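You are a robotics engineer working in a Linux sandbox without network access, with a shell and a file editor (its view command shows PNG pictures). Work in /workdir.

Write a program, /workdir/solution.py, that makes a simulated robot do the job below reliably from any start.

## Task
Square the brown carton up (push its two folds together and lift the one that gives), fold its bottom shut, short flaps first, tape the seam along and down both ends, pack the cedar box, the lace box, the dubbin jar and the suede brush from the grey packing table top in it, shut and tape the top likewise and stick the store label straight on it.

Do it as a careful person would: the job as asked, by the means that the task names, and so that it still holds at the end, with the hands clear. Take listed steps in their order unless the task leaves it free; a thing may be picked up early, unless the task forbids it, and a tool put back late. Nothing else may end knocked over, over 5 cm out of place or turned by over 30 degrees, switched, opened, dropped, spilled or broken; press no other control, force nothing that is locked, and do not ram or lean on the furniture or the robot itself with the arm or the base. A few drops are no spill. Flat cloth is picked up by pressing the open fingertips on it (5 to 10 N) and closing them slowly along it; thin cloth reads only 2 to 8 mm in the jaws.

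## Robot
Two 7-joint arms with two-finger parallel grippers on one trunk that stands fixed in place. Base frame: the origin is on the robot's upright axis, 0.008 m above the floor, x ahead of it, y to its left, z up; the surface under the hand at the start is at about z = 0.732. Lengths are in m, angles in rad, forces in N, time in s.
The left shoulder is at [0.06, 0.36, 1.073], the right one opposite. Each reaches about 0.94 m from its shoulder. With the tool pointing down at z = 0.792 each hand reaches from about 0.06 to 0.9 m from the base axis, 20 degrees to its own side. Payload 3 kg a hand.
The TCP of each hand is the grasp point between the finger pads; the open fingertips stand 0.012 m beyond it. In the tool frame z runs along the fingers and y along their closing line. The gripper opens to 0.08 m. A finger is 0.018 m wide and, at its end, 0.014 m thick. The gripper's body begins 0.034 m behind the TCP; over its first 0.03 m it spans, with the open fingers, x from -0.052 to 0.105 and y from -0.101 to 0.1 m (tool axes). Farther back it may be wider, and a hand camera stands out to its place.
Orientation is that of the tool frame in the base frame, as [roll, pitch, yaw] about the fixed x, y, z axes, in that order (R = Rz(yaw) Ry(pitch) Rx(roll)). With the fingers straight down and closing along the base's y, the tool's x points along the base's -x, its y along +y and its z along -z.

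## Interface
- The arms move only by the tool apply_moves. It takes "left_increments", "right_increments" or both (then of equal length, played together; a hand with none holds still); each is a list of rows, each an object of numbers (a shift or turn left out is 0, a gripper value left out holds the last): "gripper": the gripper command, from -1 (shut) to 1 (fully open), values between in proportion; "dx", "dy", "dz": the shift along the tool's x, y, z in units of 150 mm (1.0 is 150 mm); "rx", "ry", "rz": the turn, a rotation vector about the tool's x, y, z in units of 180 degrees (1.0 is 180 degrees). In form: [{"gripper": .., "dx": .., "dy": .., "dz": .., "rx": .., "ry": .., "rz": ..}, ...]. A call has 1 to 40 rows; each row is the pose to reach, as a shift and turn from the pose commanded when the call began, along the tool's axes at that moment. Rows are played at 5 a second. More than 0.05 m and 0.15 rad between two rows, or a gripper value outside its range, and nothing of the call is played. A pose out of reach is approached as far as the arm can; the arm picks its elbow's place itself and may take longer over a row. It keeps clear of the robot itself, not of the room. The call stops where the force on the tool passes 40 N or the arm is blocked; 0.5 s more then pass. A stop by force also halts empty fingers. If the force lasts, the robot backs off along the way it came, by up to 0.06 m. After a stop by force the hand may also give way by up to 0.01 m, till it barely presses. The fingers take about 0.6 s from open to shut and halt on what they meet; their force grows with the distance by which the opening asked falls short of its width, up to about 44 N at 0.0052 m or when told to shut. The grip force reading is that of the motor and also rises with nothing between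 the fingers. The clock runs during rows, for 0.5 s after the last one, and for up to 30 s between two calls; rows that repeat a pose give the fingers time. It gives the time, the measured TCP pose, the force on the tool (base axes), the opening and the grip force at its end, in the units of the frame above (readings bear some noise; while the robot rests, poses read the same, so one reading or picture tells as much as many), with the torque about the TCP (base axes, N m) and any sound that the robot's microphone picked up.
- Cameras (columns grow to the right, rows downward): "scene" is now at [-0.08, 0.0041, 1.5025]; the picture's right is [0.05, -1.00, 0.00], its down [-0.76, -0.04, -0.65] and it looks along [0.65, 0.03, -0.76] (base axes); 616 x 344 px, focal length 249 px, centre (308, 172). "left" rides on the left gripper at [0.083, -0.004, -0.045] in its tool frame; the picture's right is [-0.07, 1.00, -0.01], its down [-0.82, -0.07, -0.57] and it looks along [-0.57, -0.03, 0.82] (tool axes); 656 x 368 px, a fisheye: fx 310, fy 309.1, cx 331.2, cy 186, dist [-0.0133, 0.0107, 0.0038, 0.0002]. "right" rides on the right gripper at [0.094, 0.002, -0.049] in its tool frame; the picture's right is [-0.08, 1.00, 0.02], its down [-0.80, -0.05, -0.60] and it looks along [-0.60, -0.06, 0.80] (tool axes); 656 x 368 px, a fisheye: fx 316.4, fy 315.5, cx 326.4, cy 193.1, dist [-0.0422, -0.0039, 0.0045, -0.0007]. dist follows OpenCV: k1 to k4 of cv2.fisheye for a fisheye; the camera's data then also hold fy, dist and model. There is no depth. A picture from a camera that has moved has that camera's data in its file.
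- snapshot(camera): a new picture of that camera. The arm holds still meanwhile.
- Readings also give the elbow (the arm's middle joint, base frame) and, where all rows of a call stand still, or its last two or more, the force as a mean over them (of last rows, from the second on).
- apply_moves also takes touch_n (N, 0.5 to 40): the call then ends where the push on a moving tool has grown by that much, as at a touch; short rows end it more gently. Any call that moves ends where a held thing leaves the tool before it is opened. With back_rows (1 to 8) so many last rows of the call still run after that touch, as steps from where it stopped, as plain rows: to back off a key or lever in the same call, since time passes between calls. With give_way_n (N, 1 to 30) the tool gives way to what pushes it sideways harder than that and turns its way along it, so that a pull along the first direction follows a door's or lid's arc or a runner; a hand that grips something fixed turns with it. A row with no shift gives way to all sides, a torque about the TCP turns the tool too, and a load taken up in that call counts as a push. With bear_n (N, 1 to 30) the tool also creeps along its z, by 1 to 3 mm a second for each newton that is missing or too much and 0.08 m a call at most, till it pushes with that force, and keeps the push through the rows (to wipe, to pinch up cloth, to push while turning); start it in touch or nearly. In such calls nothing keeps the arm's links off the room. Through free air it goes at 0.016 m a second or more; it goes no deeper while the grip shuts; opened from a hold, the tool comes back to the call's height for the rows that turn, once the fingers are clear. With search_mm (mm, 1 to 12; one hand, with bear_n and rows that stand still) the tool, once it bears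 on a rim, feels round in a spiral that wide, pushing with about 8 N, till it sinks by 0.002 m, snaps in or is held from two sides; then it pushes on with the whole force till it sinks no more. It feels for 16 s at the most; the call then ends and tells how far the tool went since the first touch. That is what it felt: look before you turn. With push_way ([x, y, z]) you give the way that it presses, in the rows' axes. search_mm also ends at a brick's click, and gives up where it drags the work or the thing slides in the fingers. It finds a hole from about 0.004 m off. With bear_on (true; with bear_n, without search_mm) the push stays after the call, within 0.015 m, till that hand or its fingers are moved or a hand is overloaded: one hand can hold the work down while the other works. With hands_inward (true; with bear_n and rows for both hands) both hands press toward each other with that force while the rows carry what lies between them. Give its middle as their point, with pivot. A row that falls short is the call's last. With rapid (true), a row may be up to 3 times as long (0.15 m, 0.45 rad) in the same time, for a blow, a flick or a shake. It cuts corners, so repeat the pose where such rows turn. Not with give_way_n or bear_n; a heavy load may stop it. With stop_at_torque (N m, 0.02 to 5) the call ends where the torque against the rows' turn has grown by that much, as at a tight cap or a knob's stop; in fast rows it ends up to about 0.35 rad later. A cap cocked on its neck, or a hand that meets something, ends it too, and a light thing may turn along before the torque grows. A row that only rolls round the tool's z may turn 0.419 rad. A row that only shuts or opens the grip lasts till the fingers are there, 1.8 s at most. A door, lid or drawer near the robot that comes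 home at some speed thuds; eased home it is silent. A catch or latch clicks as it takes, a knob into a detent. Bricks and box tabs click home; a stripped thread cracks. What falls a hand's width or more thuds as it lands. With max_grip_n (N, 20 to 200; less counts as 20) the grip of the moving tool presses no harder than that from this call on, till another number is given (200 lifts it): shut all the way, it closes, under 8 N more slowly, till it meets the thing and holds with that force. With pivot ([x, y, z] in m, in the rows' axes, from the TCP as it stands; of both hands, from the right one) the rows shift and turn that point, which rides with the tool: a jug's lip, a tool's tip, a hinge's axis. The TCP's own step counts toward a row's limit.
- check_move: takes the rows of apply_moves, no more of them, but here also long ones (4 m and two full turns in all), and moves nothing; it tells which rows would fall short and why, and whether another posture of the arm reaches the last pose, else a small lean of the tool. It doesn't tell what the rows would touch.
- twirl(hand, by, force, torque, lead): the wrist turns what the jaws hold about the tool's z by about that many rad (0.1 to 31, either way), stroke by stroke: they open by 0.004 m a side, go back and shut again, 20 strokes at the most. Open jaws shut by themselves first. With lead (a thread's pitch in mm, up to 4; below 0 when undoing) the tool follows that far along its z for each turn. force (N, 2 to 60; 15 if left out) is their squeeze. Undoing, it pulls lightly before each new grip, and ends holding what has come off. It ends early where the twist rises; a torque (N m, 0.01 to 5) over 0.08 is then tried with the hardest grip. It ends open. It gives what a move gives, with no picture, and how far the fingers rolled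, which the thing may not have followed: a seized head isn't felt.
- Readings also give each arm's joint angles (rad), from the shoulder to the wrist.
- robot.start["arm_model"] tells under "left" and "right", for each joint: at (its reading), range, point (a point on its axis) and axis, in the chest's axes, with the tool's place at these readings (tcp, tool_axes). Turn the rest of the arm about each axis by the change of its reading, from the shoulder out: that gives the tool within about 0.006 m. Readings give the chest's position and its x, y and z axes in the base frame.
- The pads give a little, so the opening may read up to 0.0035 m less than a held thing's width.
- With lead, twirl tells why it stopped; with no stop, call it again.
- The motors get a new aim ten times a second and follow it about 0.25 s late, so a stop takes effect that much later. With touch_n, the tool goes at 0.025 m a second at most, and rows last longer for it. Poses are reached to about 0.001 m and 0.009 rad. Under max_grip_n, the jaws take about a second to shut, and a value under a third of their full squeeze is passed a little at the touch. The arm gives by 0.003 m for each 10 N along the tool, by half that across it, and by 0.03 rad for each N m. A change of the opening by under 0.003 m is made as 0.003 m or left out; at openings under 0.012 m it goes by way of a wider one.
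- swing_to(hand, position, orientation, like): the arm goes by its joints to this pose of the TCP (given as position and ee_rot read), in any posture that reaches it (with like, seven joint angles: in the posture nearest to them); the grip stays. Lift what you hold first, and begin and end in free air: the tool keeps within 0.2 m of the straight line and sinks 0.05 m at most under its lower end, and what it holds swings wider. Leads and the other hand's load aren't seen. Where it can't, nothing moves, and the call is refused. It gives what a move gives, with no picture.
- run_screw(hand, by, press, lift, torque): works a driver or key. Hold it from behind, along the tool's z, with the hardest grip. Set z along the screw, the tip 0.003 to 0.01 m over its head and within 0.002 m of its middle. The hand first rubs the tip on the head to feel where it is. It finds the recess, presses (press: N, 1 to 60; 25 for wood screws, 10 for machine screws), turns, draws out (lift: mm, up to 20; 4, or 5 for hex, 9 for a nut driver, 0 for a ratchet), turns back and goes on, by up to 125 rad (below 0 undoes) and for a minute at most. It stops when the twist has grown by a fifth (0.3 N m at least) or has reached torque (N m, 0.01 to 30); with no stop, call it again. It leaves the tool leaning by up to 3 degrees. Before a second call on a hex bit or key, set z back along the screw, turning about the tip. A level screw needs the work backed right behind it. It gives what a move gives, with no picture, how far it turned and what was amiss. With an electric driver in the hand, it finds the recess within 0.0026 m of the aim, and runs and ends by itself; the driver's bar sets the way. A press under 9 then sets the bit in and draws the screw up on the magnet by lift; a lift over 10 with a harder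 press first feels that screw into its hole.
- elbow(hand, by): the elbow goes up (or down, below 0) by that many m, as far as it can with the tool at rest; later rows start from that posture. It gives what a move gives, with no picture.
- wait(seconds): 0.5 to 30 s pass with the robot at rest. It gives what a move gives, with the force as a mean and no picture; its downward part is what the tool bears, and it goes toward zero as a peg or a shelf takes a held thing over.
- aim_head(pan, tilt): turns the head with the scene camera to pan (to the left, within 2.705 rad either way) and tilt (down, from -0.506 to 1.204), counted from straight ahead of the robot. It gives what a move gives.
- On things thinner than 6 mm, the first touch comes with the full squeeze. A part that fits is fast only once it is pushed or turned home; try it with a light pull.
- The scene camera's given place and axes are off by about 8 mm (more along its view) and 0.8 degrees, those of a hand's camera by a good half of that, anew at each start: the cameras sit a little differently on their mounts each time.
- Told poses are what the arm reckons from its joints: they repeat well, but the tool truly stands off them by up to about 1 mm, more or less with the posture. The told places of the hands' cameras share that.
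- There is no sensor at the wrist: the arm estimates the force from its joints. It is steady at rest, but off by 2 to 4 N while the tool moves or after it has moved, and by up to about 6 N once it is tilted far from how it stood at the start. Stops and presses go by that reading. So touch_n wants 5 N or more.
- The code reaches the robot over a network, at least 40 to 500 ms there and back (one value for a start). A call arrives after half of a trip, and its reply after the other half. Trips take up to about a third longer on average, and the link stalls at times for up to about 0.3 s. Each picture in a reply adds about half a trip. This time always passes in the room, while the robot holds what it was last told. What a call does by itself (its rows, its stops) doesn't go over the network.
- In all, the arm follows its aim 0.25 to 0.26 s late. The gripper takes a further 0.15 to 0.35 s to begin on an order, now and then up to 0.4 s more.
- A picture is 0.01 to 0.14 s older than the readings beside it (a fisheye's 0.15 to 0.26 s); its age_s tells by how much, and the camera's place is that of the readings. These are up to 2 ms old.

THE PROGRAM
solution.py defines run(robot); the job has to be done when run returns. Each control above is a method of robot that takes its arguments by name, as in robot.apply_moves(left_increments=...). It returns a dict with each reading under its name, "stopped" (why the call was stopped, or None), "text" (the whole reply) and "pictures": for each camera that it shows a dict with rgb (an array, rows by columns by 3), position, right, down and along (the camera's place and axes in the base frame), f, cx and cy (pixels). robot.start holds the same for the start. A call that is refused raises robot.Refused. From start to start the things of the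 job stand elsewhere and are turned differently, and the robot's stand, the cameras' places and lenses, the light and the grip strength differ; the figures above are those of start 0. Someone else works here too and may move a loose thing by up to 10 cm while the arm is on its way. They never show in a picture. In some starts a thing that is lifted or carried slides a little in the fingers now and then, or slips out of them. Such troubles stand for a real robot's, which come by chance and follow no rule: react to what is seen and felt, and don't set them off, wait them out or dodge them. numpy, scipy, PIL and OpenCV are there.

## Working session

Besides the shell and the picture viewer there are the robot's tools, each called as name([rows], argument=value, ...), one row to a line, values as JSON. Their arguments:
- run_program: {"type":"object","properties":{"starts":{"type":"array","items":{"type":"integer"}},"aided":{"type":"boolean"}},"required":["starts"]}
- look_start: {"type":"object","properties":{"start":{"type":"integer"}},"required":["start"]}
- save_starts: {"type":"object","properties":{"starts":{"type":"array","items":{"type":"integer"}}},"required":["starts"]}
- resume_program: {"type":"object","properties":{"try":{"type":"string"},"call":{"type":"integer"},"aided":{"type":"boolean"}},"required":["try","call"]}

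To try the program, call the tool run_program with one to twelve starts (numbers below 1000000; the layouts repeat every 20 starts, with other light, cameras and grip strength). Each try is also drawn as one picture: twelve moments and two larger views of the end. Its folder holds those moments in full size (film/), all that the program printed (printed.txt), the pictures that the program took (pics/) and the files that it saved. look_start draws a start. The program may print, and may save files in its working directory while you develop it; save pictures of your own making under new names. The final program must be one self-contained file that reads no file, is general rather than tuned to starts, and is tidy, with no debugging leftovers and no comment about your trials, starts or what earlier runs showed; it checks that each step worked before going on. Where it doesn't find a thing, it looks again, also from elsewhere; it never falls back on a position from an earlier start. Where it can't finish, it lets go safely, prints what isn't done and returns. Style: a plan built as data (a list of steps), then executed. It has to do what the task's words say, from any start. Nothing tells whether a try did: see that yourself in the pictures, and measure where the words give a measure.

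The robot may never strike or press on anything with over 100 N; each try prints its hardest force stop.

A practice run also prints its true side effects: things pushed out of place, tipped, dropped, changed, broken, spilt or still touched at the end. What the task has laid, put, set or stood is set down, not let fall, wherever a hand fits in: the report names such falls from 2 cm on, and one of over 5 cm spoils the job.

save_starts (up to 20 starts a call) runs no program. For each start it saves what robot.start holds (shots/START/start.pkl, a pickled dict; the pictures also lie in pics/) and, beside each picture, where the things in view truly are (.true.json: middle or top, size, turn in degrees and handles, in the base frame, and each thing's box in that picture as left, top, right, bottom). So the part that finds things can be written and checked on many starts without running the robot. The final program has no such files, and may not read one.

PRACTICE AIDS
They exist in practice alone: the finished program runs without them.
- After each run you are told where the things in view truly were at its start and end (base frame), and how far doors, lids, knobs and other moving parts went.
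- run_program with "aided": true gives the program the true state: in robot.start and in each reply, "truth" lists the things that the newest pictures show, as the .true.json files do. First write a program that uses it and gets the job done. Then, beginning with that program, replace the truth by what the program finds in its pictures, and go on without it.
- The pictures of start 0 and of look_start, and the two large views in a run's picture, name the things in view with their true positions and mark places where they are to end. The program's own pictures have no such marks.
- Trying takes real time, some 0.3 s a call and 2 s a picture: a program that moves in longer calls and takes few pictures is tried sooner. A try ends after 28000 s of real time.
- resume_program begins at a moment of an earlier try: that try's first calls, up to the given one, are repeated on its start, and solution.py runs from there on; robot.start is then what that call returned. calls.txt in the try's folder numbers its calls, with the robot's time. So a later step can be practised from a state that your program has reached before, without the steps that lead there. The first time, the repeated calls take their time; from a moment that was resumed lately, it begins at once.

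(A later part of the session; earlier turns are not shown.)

```bash
cd /workdir/dev; for f in sq.py e6.py e10.py e11.py e13.py; do echo "=== $f"; cat $f; done
```

```text
=== sq.py
def open_tube(b, A, u, zt, top=130):
    A = np.array([A[0], A[1], zt]); B = A + 0.37 * u
    def RLf(tl): return frame(u * np.sin(np.radians(tl)) - Z * np.cos(np.radians(tl)), x=-u)
    def RRf(tl): return frame(-u * np.sin(np.radians(tl)) - Z * np.cos(np.radians(tl)), x=u)
    def poses(th, sq, up=0.0, ta=7, tb=12):
        t = np.radians(th); Ra, Rb = RLf(ta), RRf(tb)
        pa = A + (up + 0.018 * np.sin(np.radians(ta)) - 0.0005) * Z + sq / 2 * u
        pb = A + u * (0.22 + 0.15 * np.cos(t) - sq / 2) + Z * (0.0015 + 0.15 * np.sin(t) + up)
        return (pa + Ra @ [0.009, 0, -0.0115], Ra, 0), (pb + Rb @ [0.009, 0, -0.0115], Rb, 0)
    def run(w, **k):
        b.go(left=[x[0] for x in w], right=[x[1] for x in w], **k)
    run([poses(2, -0.03, 0.1), poses(2, -0.02, 0.03)]); run([poses(2, -0.015, 0.005)], step=0.008)
    run([poses(2, -0.012), poses(2, 0.012)], step=0.002, hold=1)
    run([poses(5, 0.016), poses(10, 0.02)], step=0.004, hold=2); print(b.last['left_ft_force'], ang(b))
    run([poses(20, 0.012), poses(30, 0.008), poses(45, 0.005)], step=0.008, hold=1); print(b.last['left_ft_force'], ang(b))
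    A0 = A + 0.0035 * Z
    def st(th, phi, tl, tr, sq, lift=0.0):
        d = np.sqrt(0.22 ** 2 + 0.15 ** 2 + 2 * 0.22 * 0.15 * np.cos(np.radians(th))) - sq
        a = np.degrees(np.arctan2(0.15 * np.sin(np.radians(th)), 0.22 + 0.15 * np.cos(np.radians(th))))
        e = u * np.cos(np.radians(phi)) + Z * np.sin(np.radians(phi)); t = np.radians(max(a - phi, 0))
        pa = A0 + Z * (0.22 * np.sin(t) + lift) + u * (0.22 - 0.22 * np.cos(t)); pb = pa + d * e
        Ra, Rb = RLf(tl), RRf(tr)
        return (pa + Ra @ [0.009, 0, -0.010], Ra, 0), (pb + Rb @ [0.009, 0, -0.0095], Rb, 0)
    def mv(*aa, **k):
        run([st(*a) for a in aa], step=0.008, **k)
        print(aa[-1], b.last['left_ft_force'], b.last['right_ft_force'], ang(b))
    mv((55, 12, 12, 12, 0.003, 0.004), (70, 5, 20, 12, 0.002, 0.006), (90, 0, 25, 12, 0.001, 0.008))
    mv((105, 0, 30, 12, 0, 0.008), (120, 0, 35, 12, 0, 0.008), (top, 0, 42, 12, 0, 0.008))
    return mv
def set_down(b, mv, u):
    mv((120, 0, 35, 10, 0, 0.008), (105, 0, 30, 10, 0, 0.006), (90, 10, 25, 10, 0, 0.004), (82, 20, 22, 10, 0, 0.003), (78, 30, 20, 10, 0, 0.003))
    mv((62, 25, 15, 10, -0.004, 0.003))
    l, r = b.cmd['left'], b.cmd['right']
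    b.go(left=[(l[0] - 0.02 * u + 0.01 * Z, l[1]), (l[0] - 0.04 * u + 0.2 * Z, l[1])], right=[(r[0] + 0.03 * u, r[1]), (r[0] + 0.04 * u + 0.1 * Z, r[1])])
=== e6.py
def run(robot):
    b = Bot(robot); d = allt(b)
    c = d['brown carton']; zt = c['foot_top_z'][0]
    u = rot(Z, c['yaw']) @ X; v = np.cross(Z, u)
    f = d['brown carton back bottom flap']; fc = np.array(f['centre'])
    p = fc - 0.018 * v
    R = frame(v, y=-Z); Rd = frame(-Z, y=-v)
    b.go(right=[(p - 0.08 * v + 0.15 * Z, Rd, 0.04), (p - 0.06 * v + 0.05 * Z, R, 0.04), (p - 0.05 * v, R, 0.04)]); b.show('pre'); print(b.last['right_joint angles'])
    b.go(right=[(p, R, 0.04)], step=0.015); b.go(right=[(p, R, 0.0)], hold=4); b.show('pinch')
    path = []
    for a in range(10, 91, 10):
        s, cs = np.sin(np.radians(a)), np.cos(np.radians(a)); hb = p[2] - zt
        piv = p + 0.233 * v * (1 - 0.6 * a / 90); piv[2] = zt + 0.015 * s
        path.append((piv - v * (0.233 * cs) + v * hb * s * 0.5 + Z * (0.233 * s + hb * cs), rot(-u, a) @ R, 0.0))
    b.go(right=path[:4], step=0.015); print(ang(b))
    b.go(right=path[4:], step=0.015); print(ang(b))
    q = path[-1][0].copy(); q[2] = zt + 0.233
    b.go(right=[(q, Rd, 0.0)], step=0.004, hold=3); b.show('down'); print(ang(b))
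    b.go(right=[(q, Rd, 0.04)], hold=3); b.go(right=[(q + 0.1 * Z, Rd, 0.04)]); b.go(right=[([0.45, -0.3, 1.15], Rd, 0.04)])
    print(angles(allt(b, ('scene', 'left'))))
=== e10.py
def cen(d, k): return np.array(d['brown carton' + (' ' + k if k else '')]['centre'])
def run(robot):
    b = Bot(robot); d = allt(b, ('scene', 'left'))
    L, Rr = cen(d, 'left wall'), cen(d, 'right wall'); u = unit(Rr - L); v = np.cross(Z, u)
    def pose(W, n, a, r=0.042, off=0.0175, t=42):
        s, c = np.sin(np.radians(a)), np.cos(np.radians(a)); H = W + 0.002 * n + 0.047 * Z - 0.008 * v
        R = frame(n * np.sin(np.radians(t)) - Z * np.cos(np.radians(t)), x=-v)
        return (H + r * (s * n + c * Z) + off * (-c * n + s * Z), R, 0)
    def mv(aa, **k):
        b.go(left=[pose(L, u, a, **k) for a in aa], right=[pose(Rr, -u, a, **k) for a in aa], step=0.012, hold=2)
    mv([0], off=0.03)
    for a in (90, 90, 110, 120, 130, 140):
        mv(list(range(20, a, 15)) + [a]); print(a, b.last['left_ft_force'], b.last['right_ft_force'], ang(b))
        if max(np.linalg.norm(b.last[h + '_ft_force']) for h in ('left', 'right')) > 22: break
        mv(range(a, 29, -15)); print('   rel', ang(b))
    mv(range(a, -1, -15)); mv([0], off=0.04); print('   rel', ang(b))
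    b.go(left=[pose(L, u, 0, r=0.15, off=0.08)], right=[pose(Rr, -u, 0, r=0.15, off=0.08)])
=== e11.py
def shut_paths(top, e):
    s = np.cross(Z, e); Rh = lean(e, 0, s); R1 = lean(s, 60, -e); R2 = lean(e, 40, e)
    hold = [(top + 0.036 * s + z * Z, Rh, 0.08) for z in (0.13, 0.05, 0.008)]
    H1 = top - 0.075 * s + 0.07 * e; H2 = top + 0.075 * s - 0.06 * e
    f1 = [(arc(H1, s, 0, 0.06, 0.04), R1, 0)] + [(arc(H1, s, a, np.interp(a, [0, 30, 90], [0.06, 0.06, 0.04])), R1, 0) for a in range(0, 91, 15)]
    f2 = [(arc(H2, -s, 0, 0.066, 0.04), R2, 0)] + [(arc(H2, -s, a, np.interp(a, [0, 45, 90], [0.066, 0.066, 0.075])), R2, 0) for a in range(0, 91, 15)]
    return hold, f1, f2
def run(robot):
    b = Bot(robot); d = allt(b, ('scene', 'left'))
    L, Rr = cen(d, 'left wall'), cen(d, 'right wall'); u = unit(Rr - L); v = np.cross(Z, u); c = (L + Rr) / 2
    p = cen(d, 'back bottom flap') + 0.018 * Z; R = lean(u, 0, -u)
    b.go(left=[([0.45, 0.35, 1.1], DOWN, 0.08)], right=[(p + 0.1 * Z - 0.1 * v + 0.1 * u, R, 0.04)])
    b.go(right=[(p + 0.08 * Z, R, 0.04)]); b.go(right=[(p, R, 0.04)], step=0.015); b.go(right=[(p, R, 0)], hold=4)
    Q = rot(Z, -np.degrees(np.arctan2(u[1], u[0]))); c2 = np.array([0.62, 0, c[2]]); p2 = c2 + Q @ (p - c)
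    b.go(right=[(p + 0.02 * Z, R, 0), (p2 + 0.02 * Z, Q @ R, 0)], step=0.02); b.go(right=[(p2, Q @ R, 0)], step=0.004, hold=1)
    b.go(right=[(p2, Q @ R, 0.03)], hold=3); b.go(right=[(p2 + 0.1 * Z, Q @ R, 0.03), ([0.6, -0.25, 1.08], DOWN, 0)])
    d = allt(b, ('scene', 'left')); print(angles(d))
    L, Rr = cen(d, 'left wall'), cen(d, 'right wall'); e = unit(Rr - L); s = np.cross(Z, e); top = (L + Rr) / 2 + 0.0505 * Z; print(top, e)
    hold, f1, f2 = shut_paths(top, e)
    b.go(left=hold[:2], right=[(f1[0][0] - 0.05 * s, *f1[0][1:]), f1[0]]); b.go(left=hold[2:], step=0.01, hold=2); print('hold', *FF(b), ang(b))
    for w in f1[1:]:
        b.go(right=[w], step=0.01, hold=1); print(*FF(b), ang(b))
    b.go(right=[(f1[-1][0] - 0.003 * Z, *f1[-1][1:])], hold=1)
    b.go(left=[hold[0], (f2[0][0] + 0.08 * Z, *f2[0][1:]), f2[0]]); print('free', *FF(b), ang(b))
    for w in f2[1::2]:
        b.go(left=[w], step=0.01, hold=1); print(*FF(b), ang(b))
    b.go(left=[(f2[-1][0] - 0.006 * Z, *f2[-1][1:])], step=0.003, hold=1)
    b.go(right=[(f1[-1][0] + 0.03 * Z - 0.02 * s, *f1[-1][1:]), ([0.6, -0.3, 1.05], DOWN, 0.06)]); print(*FF(b), angles(allt(b, ('scene', 'left'))))
=== e13.py
def shut_paths(top, e):
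    s = np.cross(Z, e); Rh = lean(e, 0, s); R1 = lean(rot(Z, -15) @ s, 33, rot(Z, -15) @ -s)
    hold = lambda z: (top + 0.038 * s + z * Z, Rh, 0.08)
    H1 = top - 0.075 * s + 0.065 * e; H2 = top + 0.075 * s - 0.065 * e
    f1 = lambda a, off=0.0: (arc(H1, s, a, np.interp(a, [0, 12, 35, 55, 90], [0.083, 0.079, 0.077, 0.074, 0.070]), off + np.interp(a, [0, 40, 55, 90], [0.0, 0.0035, 0.0045, 0.014])) - R1 @ [-0.009, 0, 0.011], R1, 0)
    def f2(a, off=0.0):
        R = rot(e, -np.interp(a, [0, 50, 85], [33, 30, 0])) @ lean(e, 30, -e)
        return (arc(H2, -s, a, np.interp(a, [0, 12, 35, 55, 90], [0.077, 0.074, 0.074, 0.075, 0.075]), off + 0.0035) - R @ [0.009, 0, 0.011], R, 0)
    return hold, f1, f2
def run(robot):
    b = Bot(robot); d = allt(b, ('scene', 'left'))
    L, Rr = cen(d, 'left wall'), cen(d, 'right wall'); e = unit(Rr - L); s = np.cross(Z, e); top = (L + Rr) / 2 + 0.0505 * Z; print(top, e)
    hold, f1, f2 = shut_paths(top, e)
    b.go(left=[hold(0.13), hold(0.05)], right=[f1(0, 0.06), f1(0, 0.025)]); b.go(left=[hold(0.004)], step=0.01)
    b.go(right=[f1(a) for a in (0, 12, 24, 36, 48)], step=0.006, hold=1); b.go(left=[hold(0.13)], step=0.015)
    b.go(right=[f1(a) for a in (60, 75, 90)] + [f1(90, -0.005)], step=0.006, hold=1); print(*FF(b), ang(b))
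    b.go(left=[(f2(0, 0.03)[0] + 0.08 * Z, *f2(0)[1:]), f2(0, 0.03)])
    for a in (0, 24, 48, 72, 90):
        b.go(left=[f2(max(a - 12, 0)), f2(a)], step=0.006, turn=0.06, hold=1); print(a, *FF(b), ang(b))
    b.go(left=[f2(90, -0.008)], step=0.003, hold=1)
    b.go(right=[(f1(90)[0] + 0.03 * Z - 0.02 * s, *f1(90)[1:]), ([0.58, -0.33, 1.0], DOWN, 0.06)]); d = allt(b, ('scene', 'left', 'right')); print(*FF(b), angles(d))
    g = d['red tape gun']; G = rot(Z, g['yaw']); R = G @ DOWN; p = np.array(g['centre']) + G @ [-0.048, -0.017, 0.004]
    b.go(right=[(p + 0.1 * Z, R, 0.06), (p + 0.03 * Z, R, 0.06)]); b.go(right=[(p, R, 0.06)], step=0.006); b.go(right=[(p, R, 0)], hold=4)
    b.go(right=[(p + 0.2 * Z, R, 0)]); print(b.last['right_gripper_width'])
    b.go(right=[(*gunpose(top + 0.15 * e - 0.2 * s + 0.03 * Z, e, 88)[2:], 0), (*gunpose(top + 0.15 * e + 0.0 * Z, e, 88)[2:], 0)], hold=2); d = allt(b, ('scene', 'left')); print(*FF(b), d['red tape gun'], b.last['right_joint angles'])
```

```bash
cd /workdir/dev; for f in e16.py e17.py flip.py e18.py e19.py e21.py e20.py cam.py kin.py col.py lay.py m.py; do echo "=== $f"; cat $f; done
```

```text
=== e16.py
def run(robot):
    b = Bot(robot); b.cmd['left'] = (b.cmd['left'][0] - 0.002 * Z, b.cmd['left'][1])
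    e = X; s = Y; top = np.array([0.6225, -0.0055, 0.916]); r = 0.0125; W = 0.1135
    def G(x, z, p=88): return (*gunpose(top + x * e + z * Z, e, p)[2:], 0)
    def roller():
        p, R = b.pose('right'); return p + R @ DOWN.T @ np.array([0.189, -0.033, -0.004]) - top
    way = lambda v: list(map(float, b.cmd['right'][1].T @ v))
    b.go(right=[G(W + r + 0.02, -0.055)], step=0.015); b.go(right=[G(W + r + 0.003, -0.055)], step=0.006)
    b.go(right=[G(W + r - 0.007, -0.055)], step=0.003, hold=2); print('press', *FF(b), roller())
    b.go(right=[G(W + r - 0.007, -0.004)], step=0.008, hold=1); print('up', *FF(b), roller())
    b.go(right=[G(W - 0.005 + (r - 0.002) * np.cos(a), -0.002 + r * np.sin(a)) for a in np.radians([22, 45, 67, 90])], step=0.005, hold=1); print('corner', *FF(b), roller())
    b.go(right=[G(W - 0.005, r - 0.002)], hold=3, bear_n=10, push_way=way(-Z)); print('bear', *FF(b), roller(), b.last['text'][:150])
    b.cmd['right'] = b.pose('right'); z = roller()[2]
    b.go(right=[G(0.0, z)], step=0.01, hold=1, bear_n=10, push_way=way(-Z)); print('top', *FF(b), roller(), b.last['text'][:150]); b.cmd['right'] = b.pose('right'); z = roller()[2]
    p, R = b.cmd['left']; Rs = lean(-s, 40, s); tip = top + 0.03 * e + 0.06 * s; q = tip - Rs @ [0.009, 0, 0.011]
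    b.go(left=[(p + 0.03 * Z, R, 0)], step=0.01); b.go(left=[(p + [-0.03, 0.15, 0.06], R, 0), (q + [0, 0.1, 0.07], Rs, 0), (q + [0, 0.0, 0.015], Rs, 0)]); print(*FF(b), ang(b))
    b.go(left=[(q - 0.006 * Z, Rs, 0)], step=0.002, touch_n=10); print('side', *FF(b), b.pose('left')[0] - q, ang(b))
    b.go(right=[G(0, z, 88), G(-0.04, z - 0.001, 65), G(-0.08, z - 0.003, 45), G(-W + 0.004, z - 0.003, 40)], step=0.012, hold=1); print('near', *FF(b), roller())
    b.go(right=[G(-W + 0.005 - r * np.sin(a), -0.004 + r * np.cos(a), 40) for a in np.radians([22, 45, 67, 90])], step=0.005, hold=1); print('corner', *FF(b), roller())
    b.go(right=[G(-W - r + 0.005, -0.055, 35)], step=0.008, hold=1); print('down', *FF(b), roller(), ang(b))
    b.go(right=[G(-W - r - 0.02, -0.05, 35), G(-W - r - 0.03, 0.05, 45)], step=0.015)
    p, R, g = G(-W - r - 0.03, 0.05, 45); b.go(right=[(p - 0.25 * s, R, g)], left=[(q + 0.05 * Z, Rs, 0)]); print(ang(b))
    b.go(left=[(q + 0.15 * Z + 0.05 * s, Rs, 0.08)])
    for eye, at in (([0.62, 0.1, 1.12], [0.62, 0, 0.91]), ([0.42, 0.1, 1.03], [0.55, 0, 0.89])):
        q, Q = lookpose('left', np.array(eye), at, down=Z)
        b.swing('left', q, Q); d = allt(b, ('left',))
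    print(angles(d))
=== e17.py
def run(robot):
    b = Bot(robot); zt = 0.737
    G = rot(Z, -44); R = G @ DOWN; p = np.array([0.55, -0.37, 0.766]) + G @ [-0.048, -0.017, 0.004]
    b.go(right=[(p + 0.2 * Z, R, 0), (p + 0.02 * Z, R, 0)]); b.go(right=[(p, R, 0)], step=0.002, hold=2); print(*FF(b)); b.go(right=[(p, R, 0.06)], hold=3); b.go(right=[(p + 0.2 * Z, R, 0.08)])
    b.swing('left', [0.55, 0.3, 1.05], DOWN)
    d = allt(b); print(d['red tape gun'])
    e = rot(Z, 1) @ X; s = np.cross(Z, e); piv = np.array([0.6285, -0.004, 0.846])
    def mv(*aa, **k):
        b.go(left=[flip_pose(piv + z * Z, e, th, sq, side=1) for z, th, sq in aa], right=[flip_pose(piv + z * Z, e, th, sq, side=-1) for z, th, sq in aa], **k)
    mv((0.15, 0, -0.04), (0.03, 0, -0.02), (0, 0, -0.008)); mv((0, 0, 0.002), step=0.002, hold=2); print(*FF(b), ang(b))
    mv((0.07, 0, 0.002), step=0.015, hold=1); print(*FF(b), ang(b))
    for t0 in (0, 45, 90, 135):
        mv(*[(0.07, t, 0.002) for t in range(t0 + 15, t0 + 46, 15)], turn=0.1, hold=1); print(*FF(b), ang(b))
    z = zt + 0.07 - 0.846
    mv((z + 0.012, 180, 0.002), step=0.015); mv((z, 180, 0.002), step=0.002, hold=2); print(*FF(b), ang(b))
    mv((z, 180, -0.02), step=0.01); mv((z + 0.18, 180, -0.06)); d = allt(b, ('scene', 'left', 'right')); print(angles(d))
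=== flip.py
def flip_pose(c, e, th, grip, sq, lift, side, T=13):
    """c: table point under the carton's middle; grip: (along, below the taped face)"""
    s = np.cross(Z, e); Q = rot(s, th); t = np.radians(T * (1 - th / 90)); n = -side * s
    low = 0.1135 * abs(np.sin(np.radians(th))) + 0.0895 * abs(np.cos(np.radians(th)))
    R = frame(n * np.cos(t) - Z * np.sin(t), x=-(Z * np.cos(t) + n * np.sin(t))); k = 1 if t > 0 else -1
    p = grip[0] * e + (0.0895 - grip[1]) * Z - n * (0.0785 - sq) + k * 0.009 * Z - R @ [-0.009 * k, 0, 0.012]
    return (c + (low + lift) * Z + Q @ p, Q @ R, 0.08)
=== e18.py
def run(robot):
    b = Bot(robot); zt = 0.737
    e = rot(Z, 1) @ X; s = np.cross(Z, e); c = np.array([0.6285, -0.004, zt])
    def mv(*aa, **k):
        b.go(left=[flip_pose(c, e, th, g, sq, z, 1) for z, th, sq in aa], right=[flip_pose(c, e, th, g, sq, z, -1) for z, th, sq in aa], **k)
    q = 0.0055; g = (-0.05, 0.025); mv((0.12, 0, -0.04))
    for t0, g in ((0, (-0.05, 0.025)), (90, (-0.05, 0.088))):
        mv((0, t0, -0.015)); mv((0, t0, -0.004), step=0.008); mv((0, t0, q), step=0.003, hold=1); print(*FF(b), ang(b))
        mv(*[(0.015, t, q) for t in range(t0, t0 + 91, 10)], turn=0.1, step=0.02, hold=1); print(*FF(b), ang(b))
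        mv((0.005, t0 + 90, q), step=0.005); mv((0, t0 + 90, q), step=0.002, hold=1); print(*FF(b), ang(b), b.last['left_joint angles'], b.last['right_joint angles'])
        mv((0, t0 + 90, -0.015), step=0.005)
    mv((0.02, 180, -0.04), (0.2, 180, -0.1)); b.go(left=[([0.55, 0.25, 1.1], DOWN)], right=[([0.55, -0.25, 1.1], DOWN)]); d = allt(b, ('scene', 'left', 'right')); print(angles(d))
=== e19.py
def run(robot):
    b = Bot(robot); zt = 0.737
    e = rot(Z, -1) @ X; s = np.cross(Z, e); top = np.array([0.627, -0.0025, zt + 0.1025])
    def P(side, a, r=0.062, off=0.016):
        n = side * s; R = lean(-n, 8, n)
        return (arc(top + 0.075 * n, n, a, r, off) + 0.0 * Z, R, 0)
    def mv(aa, **k): b.go(left=[P(1, a, **k) for a in aa], right=[P(-1, a, **k) for a in aa], step=0.012, hold=1)
    mv([0], r=0.16, off=0.018); mv([0], off=0.018); last = 0
    for a in (40, 70, 90, 105):
        mv(list(range(last, a, 15)) + [a]); print(a, *FF(b), ang(b, ('left', 'scene'))); last = int(a * 0.3)
        mv(list(range(a, last, -15)) + [last]); print('   rel', ang(b, ('left', 'scene')))
    mv([last], r=0.16)
    b.go(right=[([0.5, -0.3, 1.1], DOWN)], left=[([0.45, 0.15, 1.0], DOWN, 0.08)])
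    p = np.array([0.424, 0.099, 0.781]); R = lean(e, 0, s)
    b.go(left=[(p + 0.2 * Z, R, 0.08), (p + 0.04 * Z, R, 0.08)]); b.go(left=[(p - 0.002 * Z, R, 0.08)], step=0.01); b.go(left=[(p - 0.002 * Z, R, 0)], hold=4)
    q = top + 0.05 * e + 0.045 * Z
    b.go(left=[(p + 0.26 * Z, R, 0), (q + 0.15 * Z, R, 0), (q, R, 0)], hold=1); print(*FF(b), b.last['left_gripper_width'])
    b.go(left=[(q, R, 0.07)], hold=3); print(b.last['text'][-300:]); b.go(left=[(q + 0.12 * Z, R, 0.07)]); print(allt(b, ('left',)).get('dubbin jar'))
=== e21.py
def run(robot):
    b = Bot(robot); zt = 0.737; b.strict = False
    def where():
        d = allt(b, ('left', 'scene')); w = d['brown carton back wall'] if 'brown carton back wall' in d else None
        f = d.get('brown carton'); o = []
        if w: o.append(np.array(w['centre']) - 0.0767 * Y)
        if f: o.append(np.array(f['centre']) + 0.0767 * Y)
        c = np.mean(o, 0); c[2] = zt
        return c, (f or w)['yaw'], d['brown carton back top flap']['now'] if 'brown carton back top flap' in d else None
    b.go(right=[([0.5, -0.35, 1.1], DOWN)])
    for a, z, s0 in ((0, 0.068, -0.028), (15, 0.052, -0.004), (25, 0.04, 0.014), (30, 0.03, 0.024)):
        c, yaw, _ = where(); e = rot(Z, (yaw + 90) % 180 - 90) @ X; s = np.cross(Z, e); R = rot(e, a) @ lean(e, 0, s); p = c + s0 * s + z * Z
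        b.go(left=[(p + 0.16 * Z, R, 0.05), (p + 0.04 * Z, R, 0.05)]); o = b.go(left=[(p, R, 0.05)], step=0.005, touch_n=7); print('a', a, 'z', b.pose('left')[0][2] - zt, *FF(b))
        p = b.cmd['left'][0]
        for ds in (0.025, -0.025):
            b.go(left=[(p + ds * s, R, 0.05)], step=0.005); c2, y2, fl = where(); print('   ', ds, 'tcp rel', round((b.pose('left')[0] - c2) @ s, 4), round((b.pose('left')[0] - c2) @ e, 4), y2, fl, FF(b)[0])
        b.go(left=[(p, R, 0.05)], step=0.005); b.go(left=[(p + 0.16 * Z, R, 0.05)], step=0.015)
=== e20.py
def run(robot):
    b = Bot(robot); zt = 0.737; b.strict = False
    e = rot(Z, -1) @ X; s = np.cross(Z, e); R = lean(e, 0, s)
    for depth, step in ((0.013, 0.006), (0.013, 0.015), (0.018, 0.03), (0.013, 0.03)):
        p = np.array(allt(b, ('left', 'scene'))['dubbin jar']['centre']) + 0.022 * Z; g = p + (0.011 - depth) * Z
        b.go(left=[(p + 0.1 * Z, R, 0.08), (p + 0.04 * Z, R, 0.08)]); b.go(left=[(g, R, 0.08)], step=0.01); b.go(left=[(g, R, 0)], hold=4)
        for z in (0.0, 0.02, 0.13, 0.02):
            o = b.go(left=[(g + z * Z, R, 0)], step=step); print(depth, step, z, b.last['left_gripper_width'], b.last['left_grasp_force'], np.array(allt(b, ('left',))['dubbin jar']['centre']) - b.pose('left')[0], o['stopped'])
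            if o['stopped']: break
        b.go(left=[(g, R, 0)], step=0.004); b.go(left=[(g, R, 0.08)], hold=2); b.go(left=[(p + 0.1 * Z, R, 0.08)])
=== cam.py
import numpy as np, cv2, json
from PIL import Image
class Cam:
    def __init__(s, d):
        s.rgb = d.get('rgb'); s.p = np.array(d['position'], float)
        s.R = np.array([d['right'], d['down'], d['along']], float)
        s.f = np.array([d['f'], d.get('fy', d['f'])], float); s.c = np.array([d['cx'], d['cy']], float)
        s.k = np.array(d['dist'], float) if 'dist' in d else None
    def px(s, P):
        q = (np.asarray(P, float) - s.p) @ s.R.T
        if s.k is None: return q[..., :2] / q[..., 2:] * s.f + s.c
        r = np.hypot(q[..., 0], q[..., 1]); t = np.arctan2(r, q[..., 2]); t2 = t * t
        d = t * (1 + t2 * (s.k[0] + t2 * (s.k[1] + t2 * (s.k[2] + t2 * s.k[3]))))
        return q[..., :2] * (d / np.maximum(r, 1e-9))[..., None] * s.f + s.c
    def ray(s, uv):
        m = (np.asarray(uv, float) - s.c) / s.f
        if s.k is None: q = np.concatenate([m, np.ones_like(m[..., :1])], -1)
        else:
            d = np.linalg.norm(m, axis=-1); t = d.copy()
            for _ in range(10):
                t2 = t * t; t = d / (1 + t2 * (s.k[0] + t2 * (s.k[1] + t2 * (s.k[2] + t2 * s.k[3]))))
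            q = np.concatenate([m * (np.sin(t) / np.maximum(d, 1e-9))[..., None], np.cos(t)[..., None]], -1)
        q = q @ s.R
        return q / np.linalg.norm(q, axis=-1, keepdims=True)
    def on(s, uv, z):
        r = s.ray(uv); return s.p + r * ((z - s.p[2]) / r[..., 2])[..., None]
def load(f):
    f = f.replace('.png', ''); d = json.load(open(f + '.json')); d['rgb'] = np.array(Image.open(f + '.png').convert('RGB')); return Cam(d)
def ortho(c, o, u, v, ur, vr, res=0.0005, grid=0.01, gamma=1):
    a = np.arange(ur[0], ur[1], res); b = np.arange(vr[1], vr[0], -res)
    P = np.asarray(o) + a[None, :, None] * np.asarray(u) + b[:, None, None] * np.asarray(v)
    m = c.px(P).astype(np.float32)
    im = cv2.remap(c.rgb, m[..., 0], m[..., 1], cv2.INTER_CUBIC)
    if gamma != 1: im = (255 * (im / 255.) ** gamma).astype(np.uint8)
    if grid:
        g = im.copy()
        for k in range(int(np.ceil(ur[0] / grid)), int(ur[1] / grid) + 1):
            x = int(round((k * grid - ur[0]) / res)); cv2.line(g, (x, 0), (x, len(b)), (0, 255, 255) if k % 5 else (255, 0, 255), 1)
        for k in range(int(np.ceil(vr[0] / grid)), int(vr[1] / grid) + 1):
            y = int(round((vr[1] - k * grid) / res)); cv2.line(g, (0, y), (len(a), y), (0, 255, 255) if k % 5 else (255, 0, 255), 1)
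        im = cv2.addWeighted(im, 0.75, g, 0.25, 0)
        for k in range(int(np.ceil(ur[0] / grid)), int(ur[1] / grid) + 1):
            if k % 5 == 0: cv2.putText(im, f'{k*grid*1000:.0f}', (int(round((k * grid - ur[0]) / res)) + 2, 12), 0, 0.45, (255, 255, 0), 1)
        for k in range(int(np.ceil(vr[0] / grid)), int(vr[1] / grid) + 1):
            if k % 5 == 0: cv2.putText(im, f'{k*grid*1000:.0f}', (2, int(round((vr[1] - k * grid) / res)) - 2), 0, 0.45, (255, 255, 0), 1)
    return im
def save(ims, f='/tmp/a.png', cols=None):
    cols = cols or len(ims); w = max(i.shape[1] for i in ims); h = max(i.shape[0] for i in ims)
    W = np.zeros((h * ((len(ims) + cols - 1) // cols), w * cols, 3), np.uint8)
    for i, im in enumerate(ims): W[(i // cols) * h:(i // cols) * h + im.shape[0], (i % cols) * w:(i % cols) * w + im.shape[1]] = im
    Image.fromarray(W).save(f)
=== kin.py
import numpy as np, pickle
from scipy.spatial.transform import Rotation as Rot
from lib0 import *
S0 = pickle.load(open('/workdir/shots/0/start.pkl', 'rb'))
def rodr(a, t):
    K = np.array([[0, -a[2], a[1]], [a[2], 0, -a[0]], [-a[1], a[0], 0]]); return np.eye(3) + np.sin(t) * K + (1 - np.cos(t)) * K @ K
class Arm:
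    def __init__(s, h, start=S0):
        m = start['arm_model'][h]; s.q0 = np.array(m['at']); s.lim = np.array(m['range']); c = np.array(start['chest position'])
        s.pt = np.array(m['point']) + c; s.ax = np.array([unit(a) for a in m['axis']]); s.tcp = np.array(m['tcp']) + c; s.R0 = np.array(m['tool_axes']).T
    def fk(s, q):
        R = np.eye(3); t = np.zeros(3); P = []; A = []
        for i in range(7):
            p = R @ s.pt[i] + t; a = R @ s.ax[i]; P.append(p); A.append(a)
            Ri = rodr(a, q[i] - s.q0[i]); R = Ri @ R; t = Ri @ (t - p) + p
        return R @ s.tcp + t, R @ s.R0, np.array(P), np.array(A)
    def ik(s, p, R, q, it=60, pull=0.05):
        q = np.array(q, float); mid = s.lim.mean(1); half = (s.lim[:, 1] - s.lim[:, 0]) / 2
        for k in range(it):
            pp, RR, P, A = s.fk(q)
            e = np.r_[p - pp, 0.2 * Rot.from_matrix(R @ RR.T).as_rotvec()]
            J = np.vstack([np.cross(A, pp - P).T, 0.2 * A.T])
            Ji = J.T @ np.linalg.inv(J @ J.T + 1e-4 * np.eye(6))
            x = (q - mid) / half; g = -pull * (x ** 7) * 4 if k < it - 6 else 0 * x
            dq = Ji @ e + (np.eye(7) - Ji @ J) @ g
            q = np.clip(q + dq * min(1, 0.3 / (np.abs(dq).max() + 1e-9)), s.lim[:, 0], s.lim[:, 1])
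        pp, RR, P, A = s.fk(q)
        return q, np.linalg.norm(p - pp) + 0.2 * Rot.from_matrix(R @ RR.T).magnitude()
    def follow(s, poses, q=None):
        q = s.q0 if q is None else q; p0, R0 = s.fk(q)[:2]; out = []
        for p, R in poses:
            p = np.array(p, float); rv = Rot.from_matrix(R0.T @ R).as_rotvec(); n = int(max(np.linalg.norm(p - p0) / 0.04, np.linalg.norm(rv) / 0.15)) + 1; worst = 0
            for j in range(1, n + 1):
                q, e = s.ik(p0 + (p - p0) * j / n, R0 @ Rot.from_rotvec(rv * j / n).as_matrix(), q, it=12); worst = max(worst, e)
            p0, R0 = p, R; out.append((q.copy(), worst, s.margin(q)))
        return out
    def margin(s, q): return float(np.minimum(q - s.lim[:, 0], s.lim[:, 1] - q).min())
    def sols(s, p, R, n=14, seed=0):
        rs = np.random.RandomState(seed); out = []
        for i in range(n):
            q = s.q0.copy(); q[0] = np.arctan2(p[1] - s.pt[0][1], p[0] - s.pt[0][0]) + rs.uniform(-.6, .6); q[2] = rs.uniform(-.8, .8); q[4] = rs.uniform(-2.6, 2.6); q[5] = rs.uniform(0.3, 2.5); q[6] = rs.uniform(-2.5, 2.5)
            q, e = s.ik(np.array(p), R, np.clip(q, s.lim[:, 0], s.lim[:, 1]), it=70)
            if e < 0.002: out.append((s.margin(q), q))
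        return sorted(out, key=lambda x: -x[0])
=== col.py
"""offline clearance checks: hands / arms / gun as point clouds"""
import numpy as np
from scipy.spatial import cKDTree
from lib0 import *
def boxpts(lo, hi, d=0.006):
    g = [np.linspace(a, b, max(2, int(np.ceil((b - a) / d)) + 1)) for a, b in zip(lo, hi)]
    P = np.stack(np.meshgrid(*g, indexing='ij'), -1); m = np.ones(P.shape[:3], bool); m[1:-1, 1:-1, 1:-1] = False
    return P[m]
def cyl(c, r, z0, z1, d=0.008):
    a = np.linspace(0, 2 * np.pi, int(2 * np.pi * r / d) + 3); out = [np.c_[c[0] + r * np.cos(a), c[1] + r * np.sin(a), 0 * a + z] for z in np.linspace(z0, z1, int(abs(z1 - z0) / d) + 2)]
    for q in np.arange(d, r, d): out += [np.c_[c[0] + q * np.cos(a), c[1] + q * np.sin(a), 0 * a + z] for z in (z0, z1)]
    return np.vstack(out)
_H = {}
def hand(h, w):
    k = (h, round(w, 3))
    if k not in _H:
        m = 0.001; cx = 92 if h == 'left' else 103; a = w / 2 / m; B = lambda lo, hi: boxpts(np.array(lo) * m, np.array(hi) * m)
        tip = B([-9, a, -12], [9, a + 14, 11]); base = np.vstack([B([-10, a, -22], [10, a + 20, -12]), B([-10.5, a, -36], [10.5, a + 26, -22])])
        F = np.array([1, -1, 1]); t = np.linspace(0, 1, 8)[:, None]
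        _H[k] = dict(tip=np.vstack([tip, tip * F]), finger=np.vstack([base, base * F]),
            palm=np.vstack([B([-21, -102, -60], [21, 102, -35]), B([-30, -102, -105], [30, 102, -60])]), box=B([-52, -15, -90], [-28, 15, -45]),
            cam=np.vstack([B([cx - 14, -17, -84], [cx + 16, 15, -52])] + [B([x - 6, -8, z - 7], [x + 6, 8, z + 7]) for x, z in (np.array([30, -100]) * (1 - t) + t * [cx - 12, -80])]),
            wrist=cyl((0, 0), 0.046, -0.105, -0.26))
    return _H[k]
def gun():
    m = 0.001; B = lambda lo, hi: boxpts(np.array(lo) * m, np.array(hi) * m)
    return dict(roll=cyl((0.035, 0.0075), 0.055, -0.029, 0.029), roller=cyl((0.141, -0.05), 0.0125, -0.029, 0.029, 0.004), handle=B([-153, -28, -15], [-20, -6, 15]), nose=B([60, -50, -29], [135, -22, 29]))
def place(parts, p, R, pre=''): return {pre + k: P @ R.T + p for k, P in parts.items()}
def sdbox(P, c, R, half):
    q = np.abs((P - c) @ R) - half
def panels(top, e, short=(0, 0), long=(0, 0)):
    """top: centre of the plane of the long flaps' hinges; short = (+e, -e) flap angles, long = (+s, -s)"""
    s = np.cross(Z, e); out = {}; Rc = np.column_stack([e, s, Z])
    for nm, n, D, W, a, dz in (('S+', e, 0.11, 0.142, short[0], -0.0035), ('S-', -e, 0.11, 0.142, short[1], -0.0035), ('L+', s, 0.075, 0.22, long[0], 0), ('L-', -s, 0.075, 0.22, long[1], 0)):
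        t = np.cross(Z, n); d = Z * np.cos(np.radians(a)) - n * np.sin(np.radians(a)); o = np.cross(t, d); H = top + D * n + dz * Z
        out[nm] = (H + 0.038 * d + 0.00175 * o, np.column_stack([o, t, d]), np.array([0.00175, W / 2, 0.038]))
        out['w' + nm] = (top + (D + 0.00175) * n - 0.0505 * Z, np.column_stack([n, t, Z]), np.array([0.00175, W / 2 + 0.004, 0.0505 + dz]))
    return out
def clear(parts, boxes, skip=()):
    r = [(float(sdbox(P, *b).min()), k, n) for k, P in parts.items() if k not in skip for n, b in boxes.items()]
    return min(r)
def apart(A, B):
    return min((float(cKDTree(Q).query(P)[0].min()), a, b) for a, P in A.items() for b, Q in B.items())
def armpts(arm, q):
    p, R, P, A = arm.fk(q); out = []
    def foot(i, j):
        M = np.array([A[i], -A[j]]).T; t = np.linalg.lstsq(M, P[j] - P[i], rcond=None)[0]; return P[i] + t[0] * A[i]
    sh, el, wr, w7 = foot(0, 1), foot(3, 2), foot(4, 5), foot(6, 5)
    for a, b in ((sh - 0.33 * Z, sh), (sh, el), (el, wr), (wr, w7)): out += [a + (b - a) * t for t in np.linspace(0, 1, 12)]
    return np.array(out)     # radius ~0.065
=== lay.py
import json, glob, numpy as np
def things(s):
    T = {}
    for c in ('right', 'left', 'scene'):
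        d = json.load(open(f'/workdir/shots/{s}/pics/000_{c}.true.json'))
        for x in (d if isinstance(d, list) else d.get('things', d)): T[x['name']] = x
    return T
def carton(T):
    if 'brown carton' in T:
        c = T['brown carton']; a = np.radians(c['yaw']); u = np.array([np.cos(a), np.sin(a)]); return np.array(c['centre'][:2]) - 0.11 * u, u
    l, k = np.array(T['brown carton left wall']['centre'][:2]), np.array(T['brown carton back wall']['centre'][:2]); u = (k - l) / np.linalg.norm(k - l)
    return l - 0.075 * u, u
def outline(x, n=12):
    a = np.radians(x['yaw']); e = np.array([[np.cos(a), np.sin(a)], [-np.sin(a), np.cos(a)]]); g = np.linspace(-.5, .5, n)
    return np.array([np.array(x['centre'][:2]) + (i * x['size'][0]) * e[0] + (j * x['size'][1]) * e[1] for i in g for j in g])
if __name__ == '__main__':
    for s in range(20):
        T = things(s); A, u = carton(T); v = np.array([-u[1], u[0]]); out = []
        for k in ('red tape gun', 'cedar box', 'lace box', 'dubbin jar', 'suede brush'):
            if k not in T: out.append(k[:4] + '?'); continue
            P = outline(T[k]) - A; a, b = P @ u, P @ v; m = abs(b) < 0.11
            if m.any():
                if a[m].mean() > 0.18: out.append(f'{k[:4]} B+{a[m].min()-0.37:.2f}')
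                else: out.append(f'{k[:4]} A-{-a[m].max():.2f}')
        print(s, (A + 0.185 * u).round(2), round(np.degrees(np.arctan2(u[1], u[0]))), out)
=== m.py
#!/usr/bin/env python3
"""m.py out cols scale files... : montage"""
import sys
from PIL import Image, ImageDraw
out, cols, sc = sys.argv[1], int(sys.argv[2]), float(sys.argv[3])
fs = sys.argv[4:]
ims = [Image.open(f).convert('RGB') for f in fs]
ims = [im.resize((int(im.width*sc), int(im.height*sc)), Image.LANCZOS) for im in ims]
w = max(i.width for i in ims); h = max(i.height for i in ims)
W = Image.new('RGB', (w*cols, h*((len(ims)+cols-1)//cols)))
for i, im in enumerate(ims):
    ImageDraw.Draw(im).text((3, 3), fs[i].split('/')[-1], fill=(255, 255, 0))
    W.paste(im, ((i % cols)*w, (i//cols)*h))
W.save(out)
```

```bash
cd /workdir; ls runs; ls shots/14 shots/14/pics; cat shots/14/pics/000_scene.true.json | head -c 6000; python3 dev/lay.py | head -60
```

```text
002_start0
003_start16
004_start0
005_start9
006_start9
007_start9
008_start9
009_start9
010_start0
011_start0
012_start10
013_start10
014_start10
015_start10
015_start9
016_start10
017_start14
018_start14
019_start14
020_start14
021_start14
022_start14
023_start14
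024_start14
025_start14
026_start14
027_start14
028_start14
029_start14
030_start14
031_start14
032_start14
033_start14
034_start14
035_start14
036_start14
037_start14
038_start14
039_start14
shots/14:
pics
start.pkl

shots/14/pics:
000_left.json
000_left.png
000_left.true.json
000_right.json
000_right.png
000_right.true.json
000_scene.json
000_scene.png
000_scene.true.json
{"time_s": 0.0, "things": [{"name": "brown carton", "centre": [0.674, 0.004, 0.739], "size": [0.22, 0.101, 0.004], "yaw": -76.0, "tilt": 0, "foot_top_z": [0.737, 0.74]}, {"name": "cedar box", "centre": [0.731, 0.35, 0.755], "size": [0.1, 0.05, 0.036], "yaw": 171.0, "tilt": 0, "foot_top_z": [0.737, 0.773], "box": [208, 145, 226, 164]}, {"name": "brown carton inside", "top": [0.631, -0.007, 0.815], "size": [0.208, 0.138], "yaw": -76.0}, {"name": "lace box", "centre": [0.765, 0.243, 0.75], "size": [0.095, 0.04, 0.026], "yaw": 123.0, "tilt": 0, "foot_top_z": [0.737, 0.763], "box": [229, 141, 250, 156]}, {"name": "dubbin jar", "centre": [0.424, 0.099, 0.759], "size": [0.052, 0.052, 0.044], "yaw": -125.0, "tilt": 0, "foot_top_z": [0.737, 0.781], "box": [261, 190, 274, 206]}, {"name": "suede brush", "centre": [0.583, 0.23, 0.753], "size": [0.11, 0.036, 0.032], "yaw": -171.0, "tilt": 0, "foot_top_z": [0.737, 0.769], "box": [234, 163, 244, 184]}, {"name": "store label", "centre": [0.383, -0.528, 0.812], "size": [0.06, 0.09, 0.0], "yaw": -118.0, "tilt": 0, "foot_top_z": [0.811, 0.813], "box": [409, 172, 425, 192]}, {"name": "brown carton back bottom flap", "centre": [0.624, -0.163, 0.748], "handles": [[0.604, -0.205, 0.748]], "moves": "turns", "axis": [0.24, -0.97, 0.0], "pivot": [0.661, -0.154, 0.748], "now": 0.0, "shut_open": [90.0, 0.0], "box": [298, 149, 343, 171]}, {"name": "red tape gun", "centre": [0.55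, -0.37, 0.766], "size": [0.307, 0.125, 0.058], "yaw": -44.0, "tilt": 0, "foot_top_z": [0.737, 0.795], "handles": [[0.471, -0.316, 0.766]], "box": [351, 146, 391, 189]}, {"name": "brown carton back wall", "centre": [0.71, -0.142, 0.748], "moves": "turns", "axis": [-0.97, -0.24, 0.0], "pivot": [0.737, -0.249, 0.746], "now": 178.0, "shut_open": [90.0, 0.0], "box": [290, 137, 336, 161]}, {"name": "brown carton left bottom flap", "centre": [0.583, 0.017, 0.745], "handles": [[0.56, -0.013, 0.746]], "moves": "turns", "axis": [0.24, -0.97, 0.03], "pivot": [0.62, 0.026, 0.745], "now": 0.0, "shut_open": [90.0, 0.0], "box": [268, 160, 301, 181]}, {"name": "brown carton left wall", "centre": [0.666, 0.038, 0.745], "moves": "turns", "axis": [-0.97, -0.24, 0.0], "pivot": [0.684, -0.035, 0.746], "now": 2.0, "shut_open": [90.0, 0.0], "box": [263, 148, 296, 169]}, {"name": "brown carton front bottom flap", "centre": [0.588, -0.018, 0.739], "handles": [[0.55, 0.009, 0.739]], "moves": "turns", "axis": [-0.24, 0.97, 0.0], "pivot": [0.625, -0.009, 0.739], "now": 0.0, "shut_open": [90.0, 0.0], "box": [270, 162, 315, 182]}, {"name": "brown carton left top flap", "centre": [0.748, 0.058, 0.745], "handles": [[0.777, 0.065, 0.745]], "moves": "turns", "axis": [-0.24, 0.97, -0.03], "pivot": [0.711, 0.049, 0.745], "now": 0.0, "shut_open": [90.0, 0.0], "box": [260, 139, 290, 156]}, {"name": "brown carton back top flap", "centre": [0.797, -0.12, 0.748], "handles": [[0.826, -0.113, 0.748]], "moves": "turns", "axis": [-0.24, 0.97, 0.0], "pivot": [0.76, -0.13, 0.748], "now": 0.0, "shut_open": [90.0, 0.0], "box": [287, 130, 327, 147]}, {"name": "brown carton front top flap", "centre": [0.76, 0.025, 0.739], "handles": [[0.789, 0.032, 0.739]], "moves": "turns", "axis": [0.24, -0.97, 0.0], "pivot": [0.723,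 0.016, 0.739], "now": 0.0, "shut_open": [90.0, 0.0]}]}0 [0.56 0.1 ] -2 []
1 [0.54 0.1 ] -74 ['red  B+0.01', 'lace A-0.06', 'sued A-0.17']
2 [ 0.44 -0.02] -123 ['red  B+0.03', 'ceda A-0.14', 'lace A-0.02', 'sued A-0.19']
3 [0.57 0.26] -173 []
4 [ 0.54 -0.02] -94 ['red  B+0.01', 'ceda A-0.24', 'lace A-0.04', 'dubb A-0.11', 'sued A-0.19']
5 [ 0.53 -0.13] -100 ['red  B+-0.00', 'ceda A-0.13']
6 [0.59 0.12] -57 ['red  B+-0.06', 'lace A-0.03']
7 [0.6 0. ] -108 ['red  B+0.04', 'ceda A-0.03', 'lace A-0.09', 'sued A-0.17']
8 [0.62 0.06] -74 ['red  B+-0.02', 'ceda A-0.19', 'lace A-0.03', 'dubb A-0.12', 'sued A-0.26']
9 [ 0.41 -0.03] -78 ['red  B+0.00', 'sued A-0.18']
10 [ 0.7  -0.08] -80 ['red  B+0.02', 'ceda A-0.22', 'lace A-0.02', 'dubb A-0.04', 'sued A-0.21']
11 [0.44 0.07] -98 ['red  B+-0.01', 'ceda A-0.14', 'lace A-0.06', 'dubb A-0.04']
12 [0.71 0.06] -95 ['red  B+0.03', 'ceda A-0.19', 'lace A-0.05']
13 [0.48 0.05] -69 ['red  B+0.00', 'sued A-0.06']
14 [ 0.69 -0.07] -76 ['red  B+0.12', 'ceda A-0.20', 'sued A-0.11']
15 [ 0.64 -0.02] -52 ['red  B+-0.05', 'sued A-0.05']
16 [0.58 0.03] -81 ['red  B+-0.02', 'ceda A-0.08', 'dubb A-0.31', 'sued A-0.08']
17 [0.52 0.08] -59 ['red  B+0.01', 'dubb A-0.09', 'sued A-0.21']
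18 [0.63 0.29] -67 ['red  B+-0.00', 'ceda A-0.26', 'lace A-0.02', 'dubb A-0.08', 'sued A-0.19']
19 [ 0.47 -0.12] -128 ['red  B+-0.04', 'dubb A-0.27', 'sued A-0.11']
```

```bash
cd /workdir; python3 dev/m.py /tmp/a.png 3 1.0 shots/{0,1,2,3,4,5,6,7,8}/pics/000_scene.png;  python3 dev/m.py /tmp/b.png 3 1.0 shots/{9,10,11,12,13,14,15,16,17,18,19}/pics/000_scene.png; ls runs/036_start14 runs/036_start14/film
```

```text
runs/036_start14:
calls.txt
film
film.png
pics
printed.txt
solution.py

runs/036_start14/film:
00_265s.png
01_282s.png
02_297s.png
03_314s.png
04_316s.png
05_318s.png
06_323s.png
07_326s.png
08_329s.png
09_332s.png
10_336s.png
11_352s.png
```

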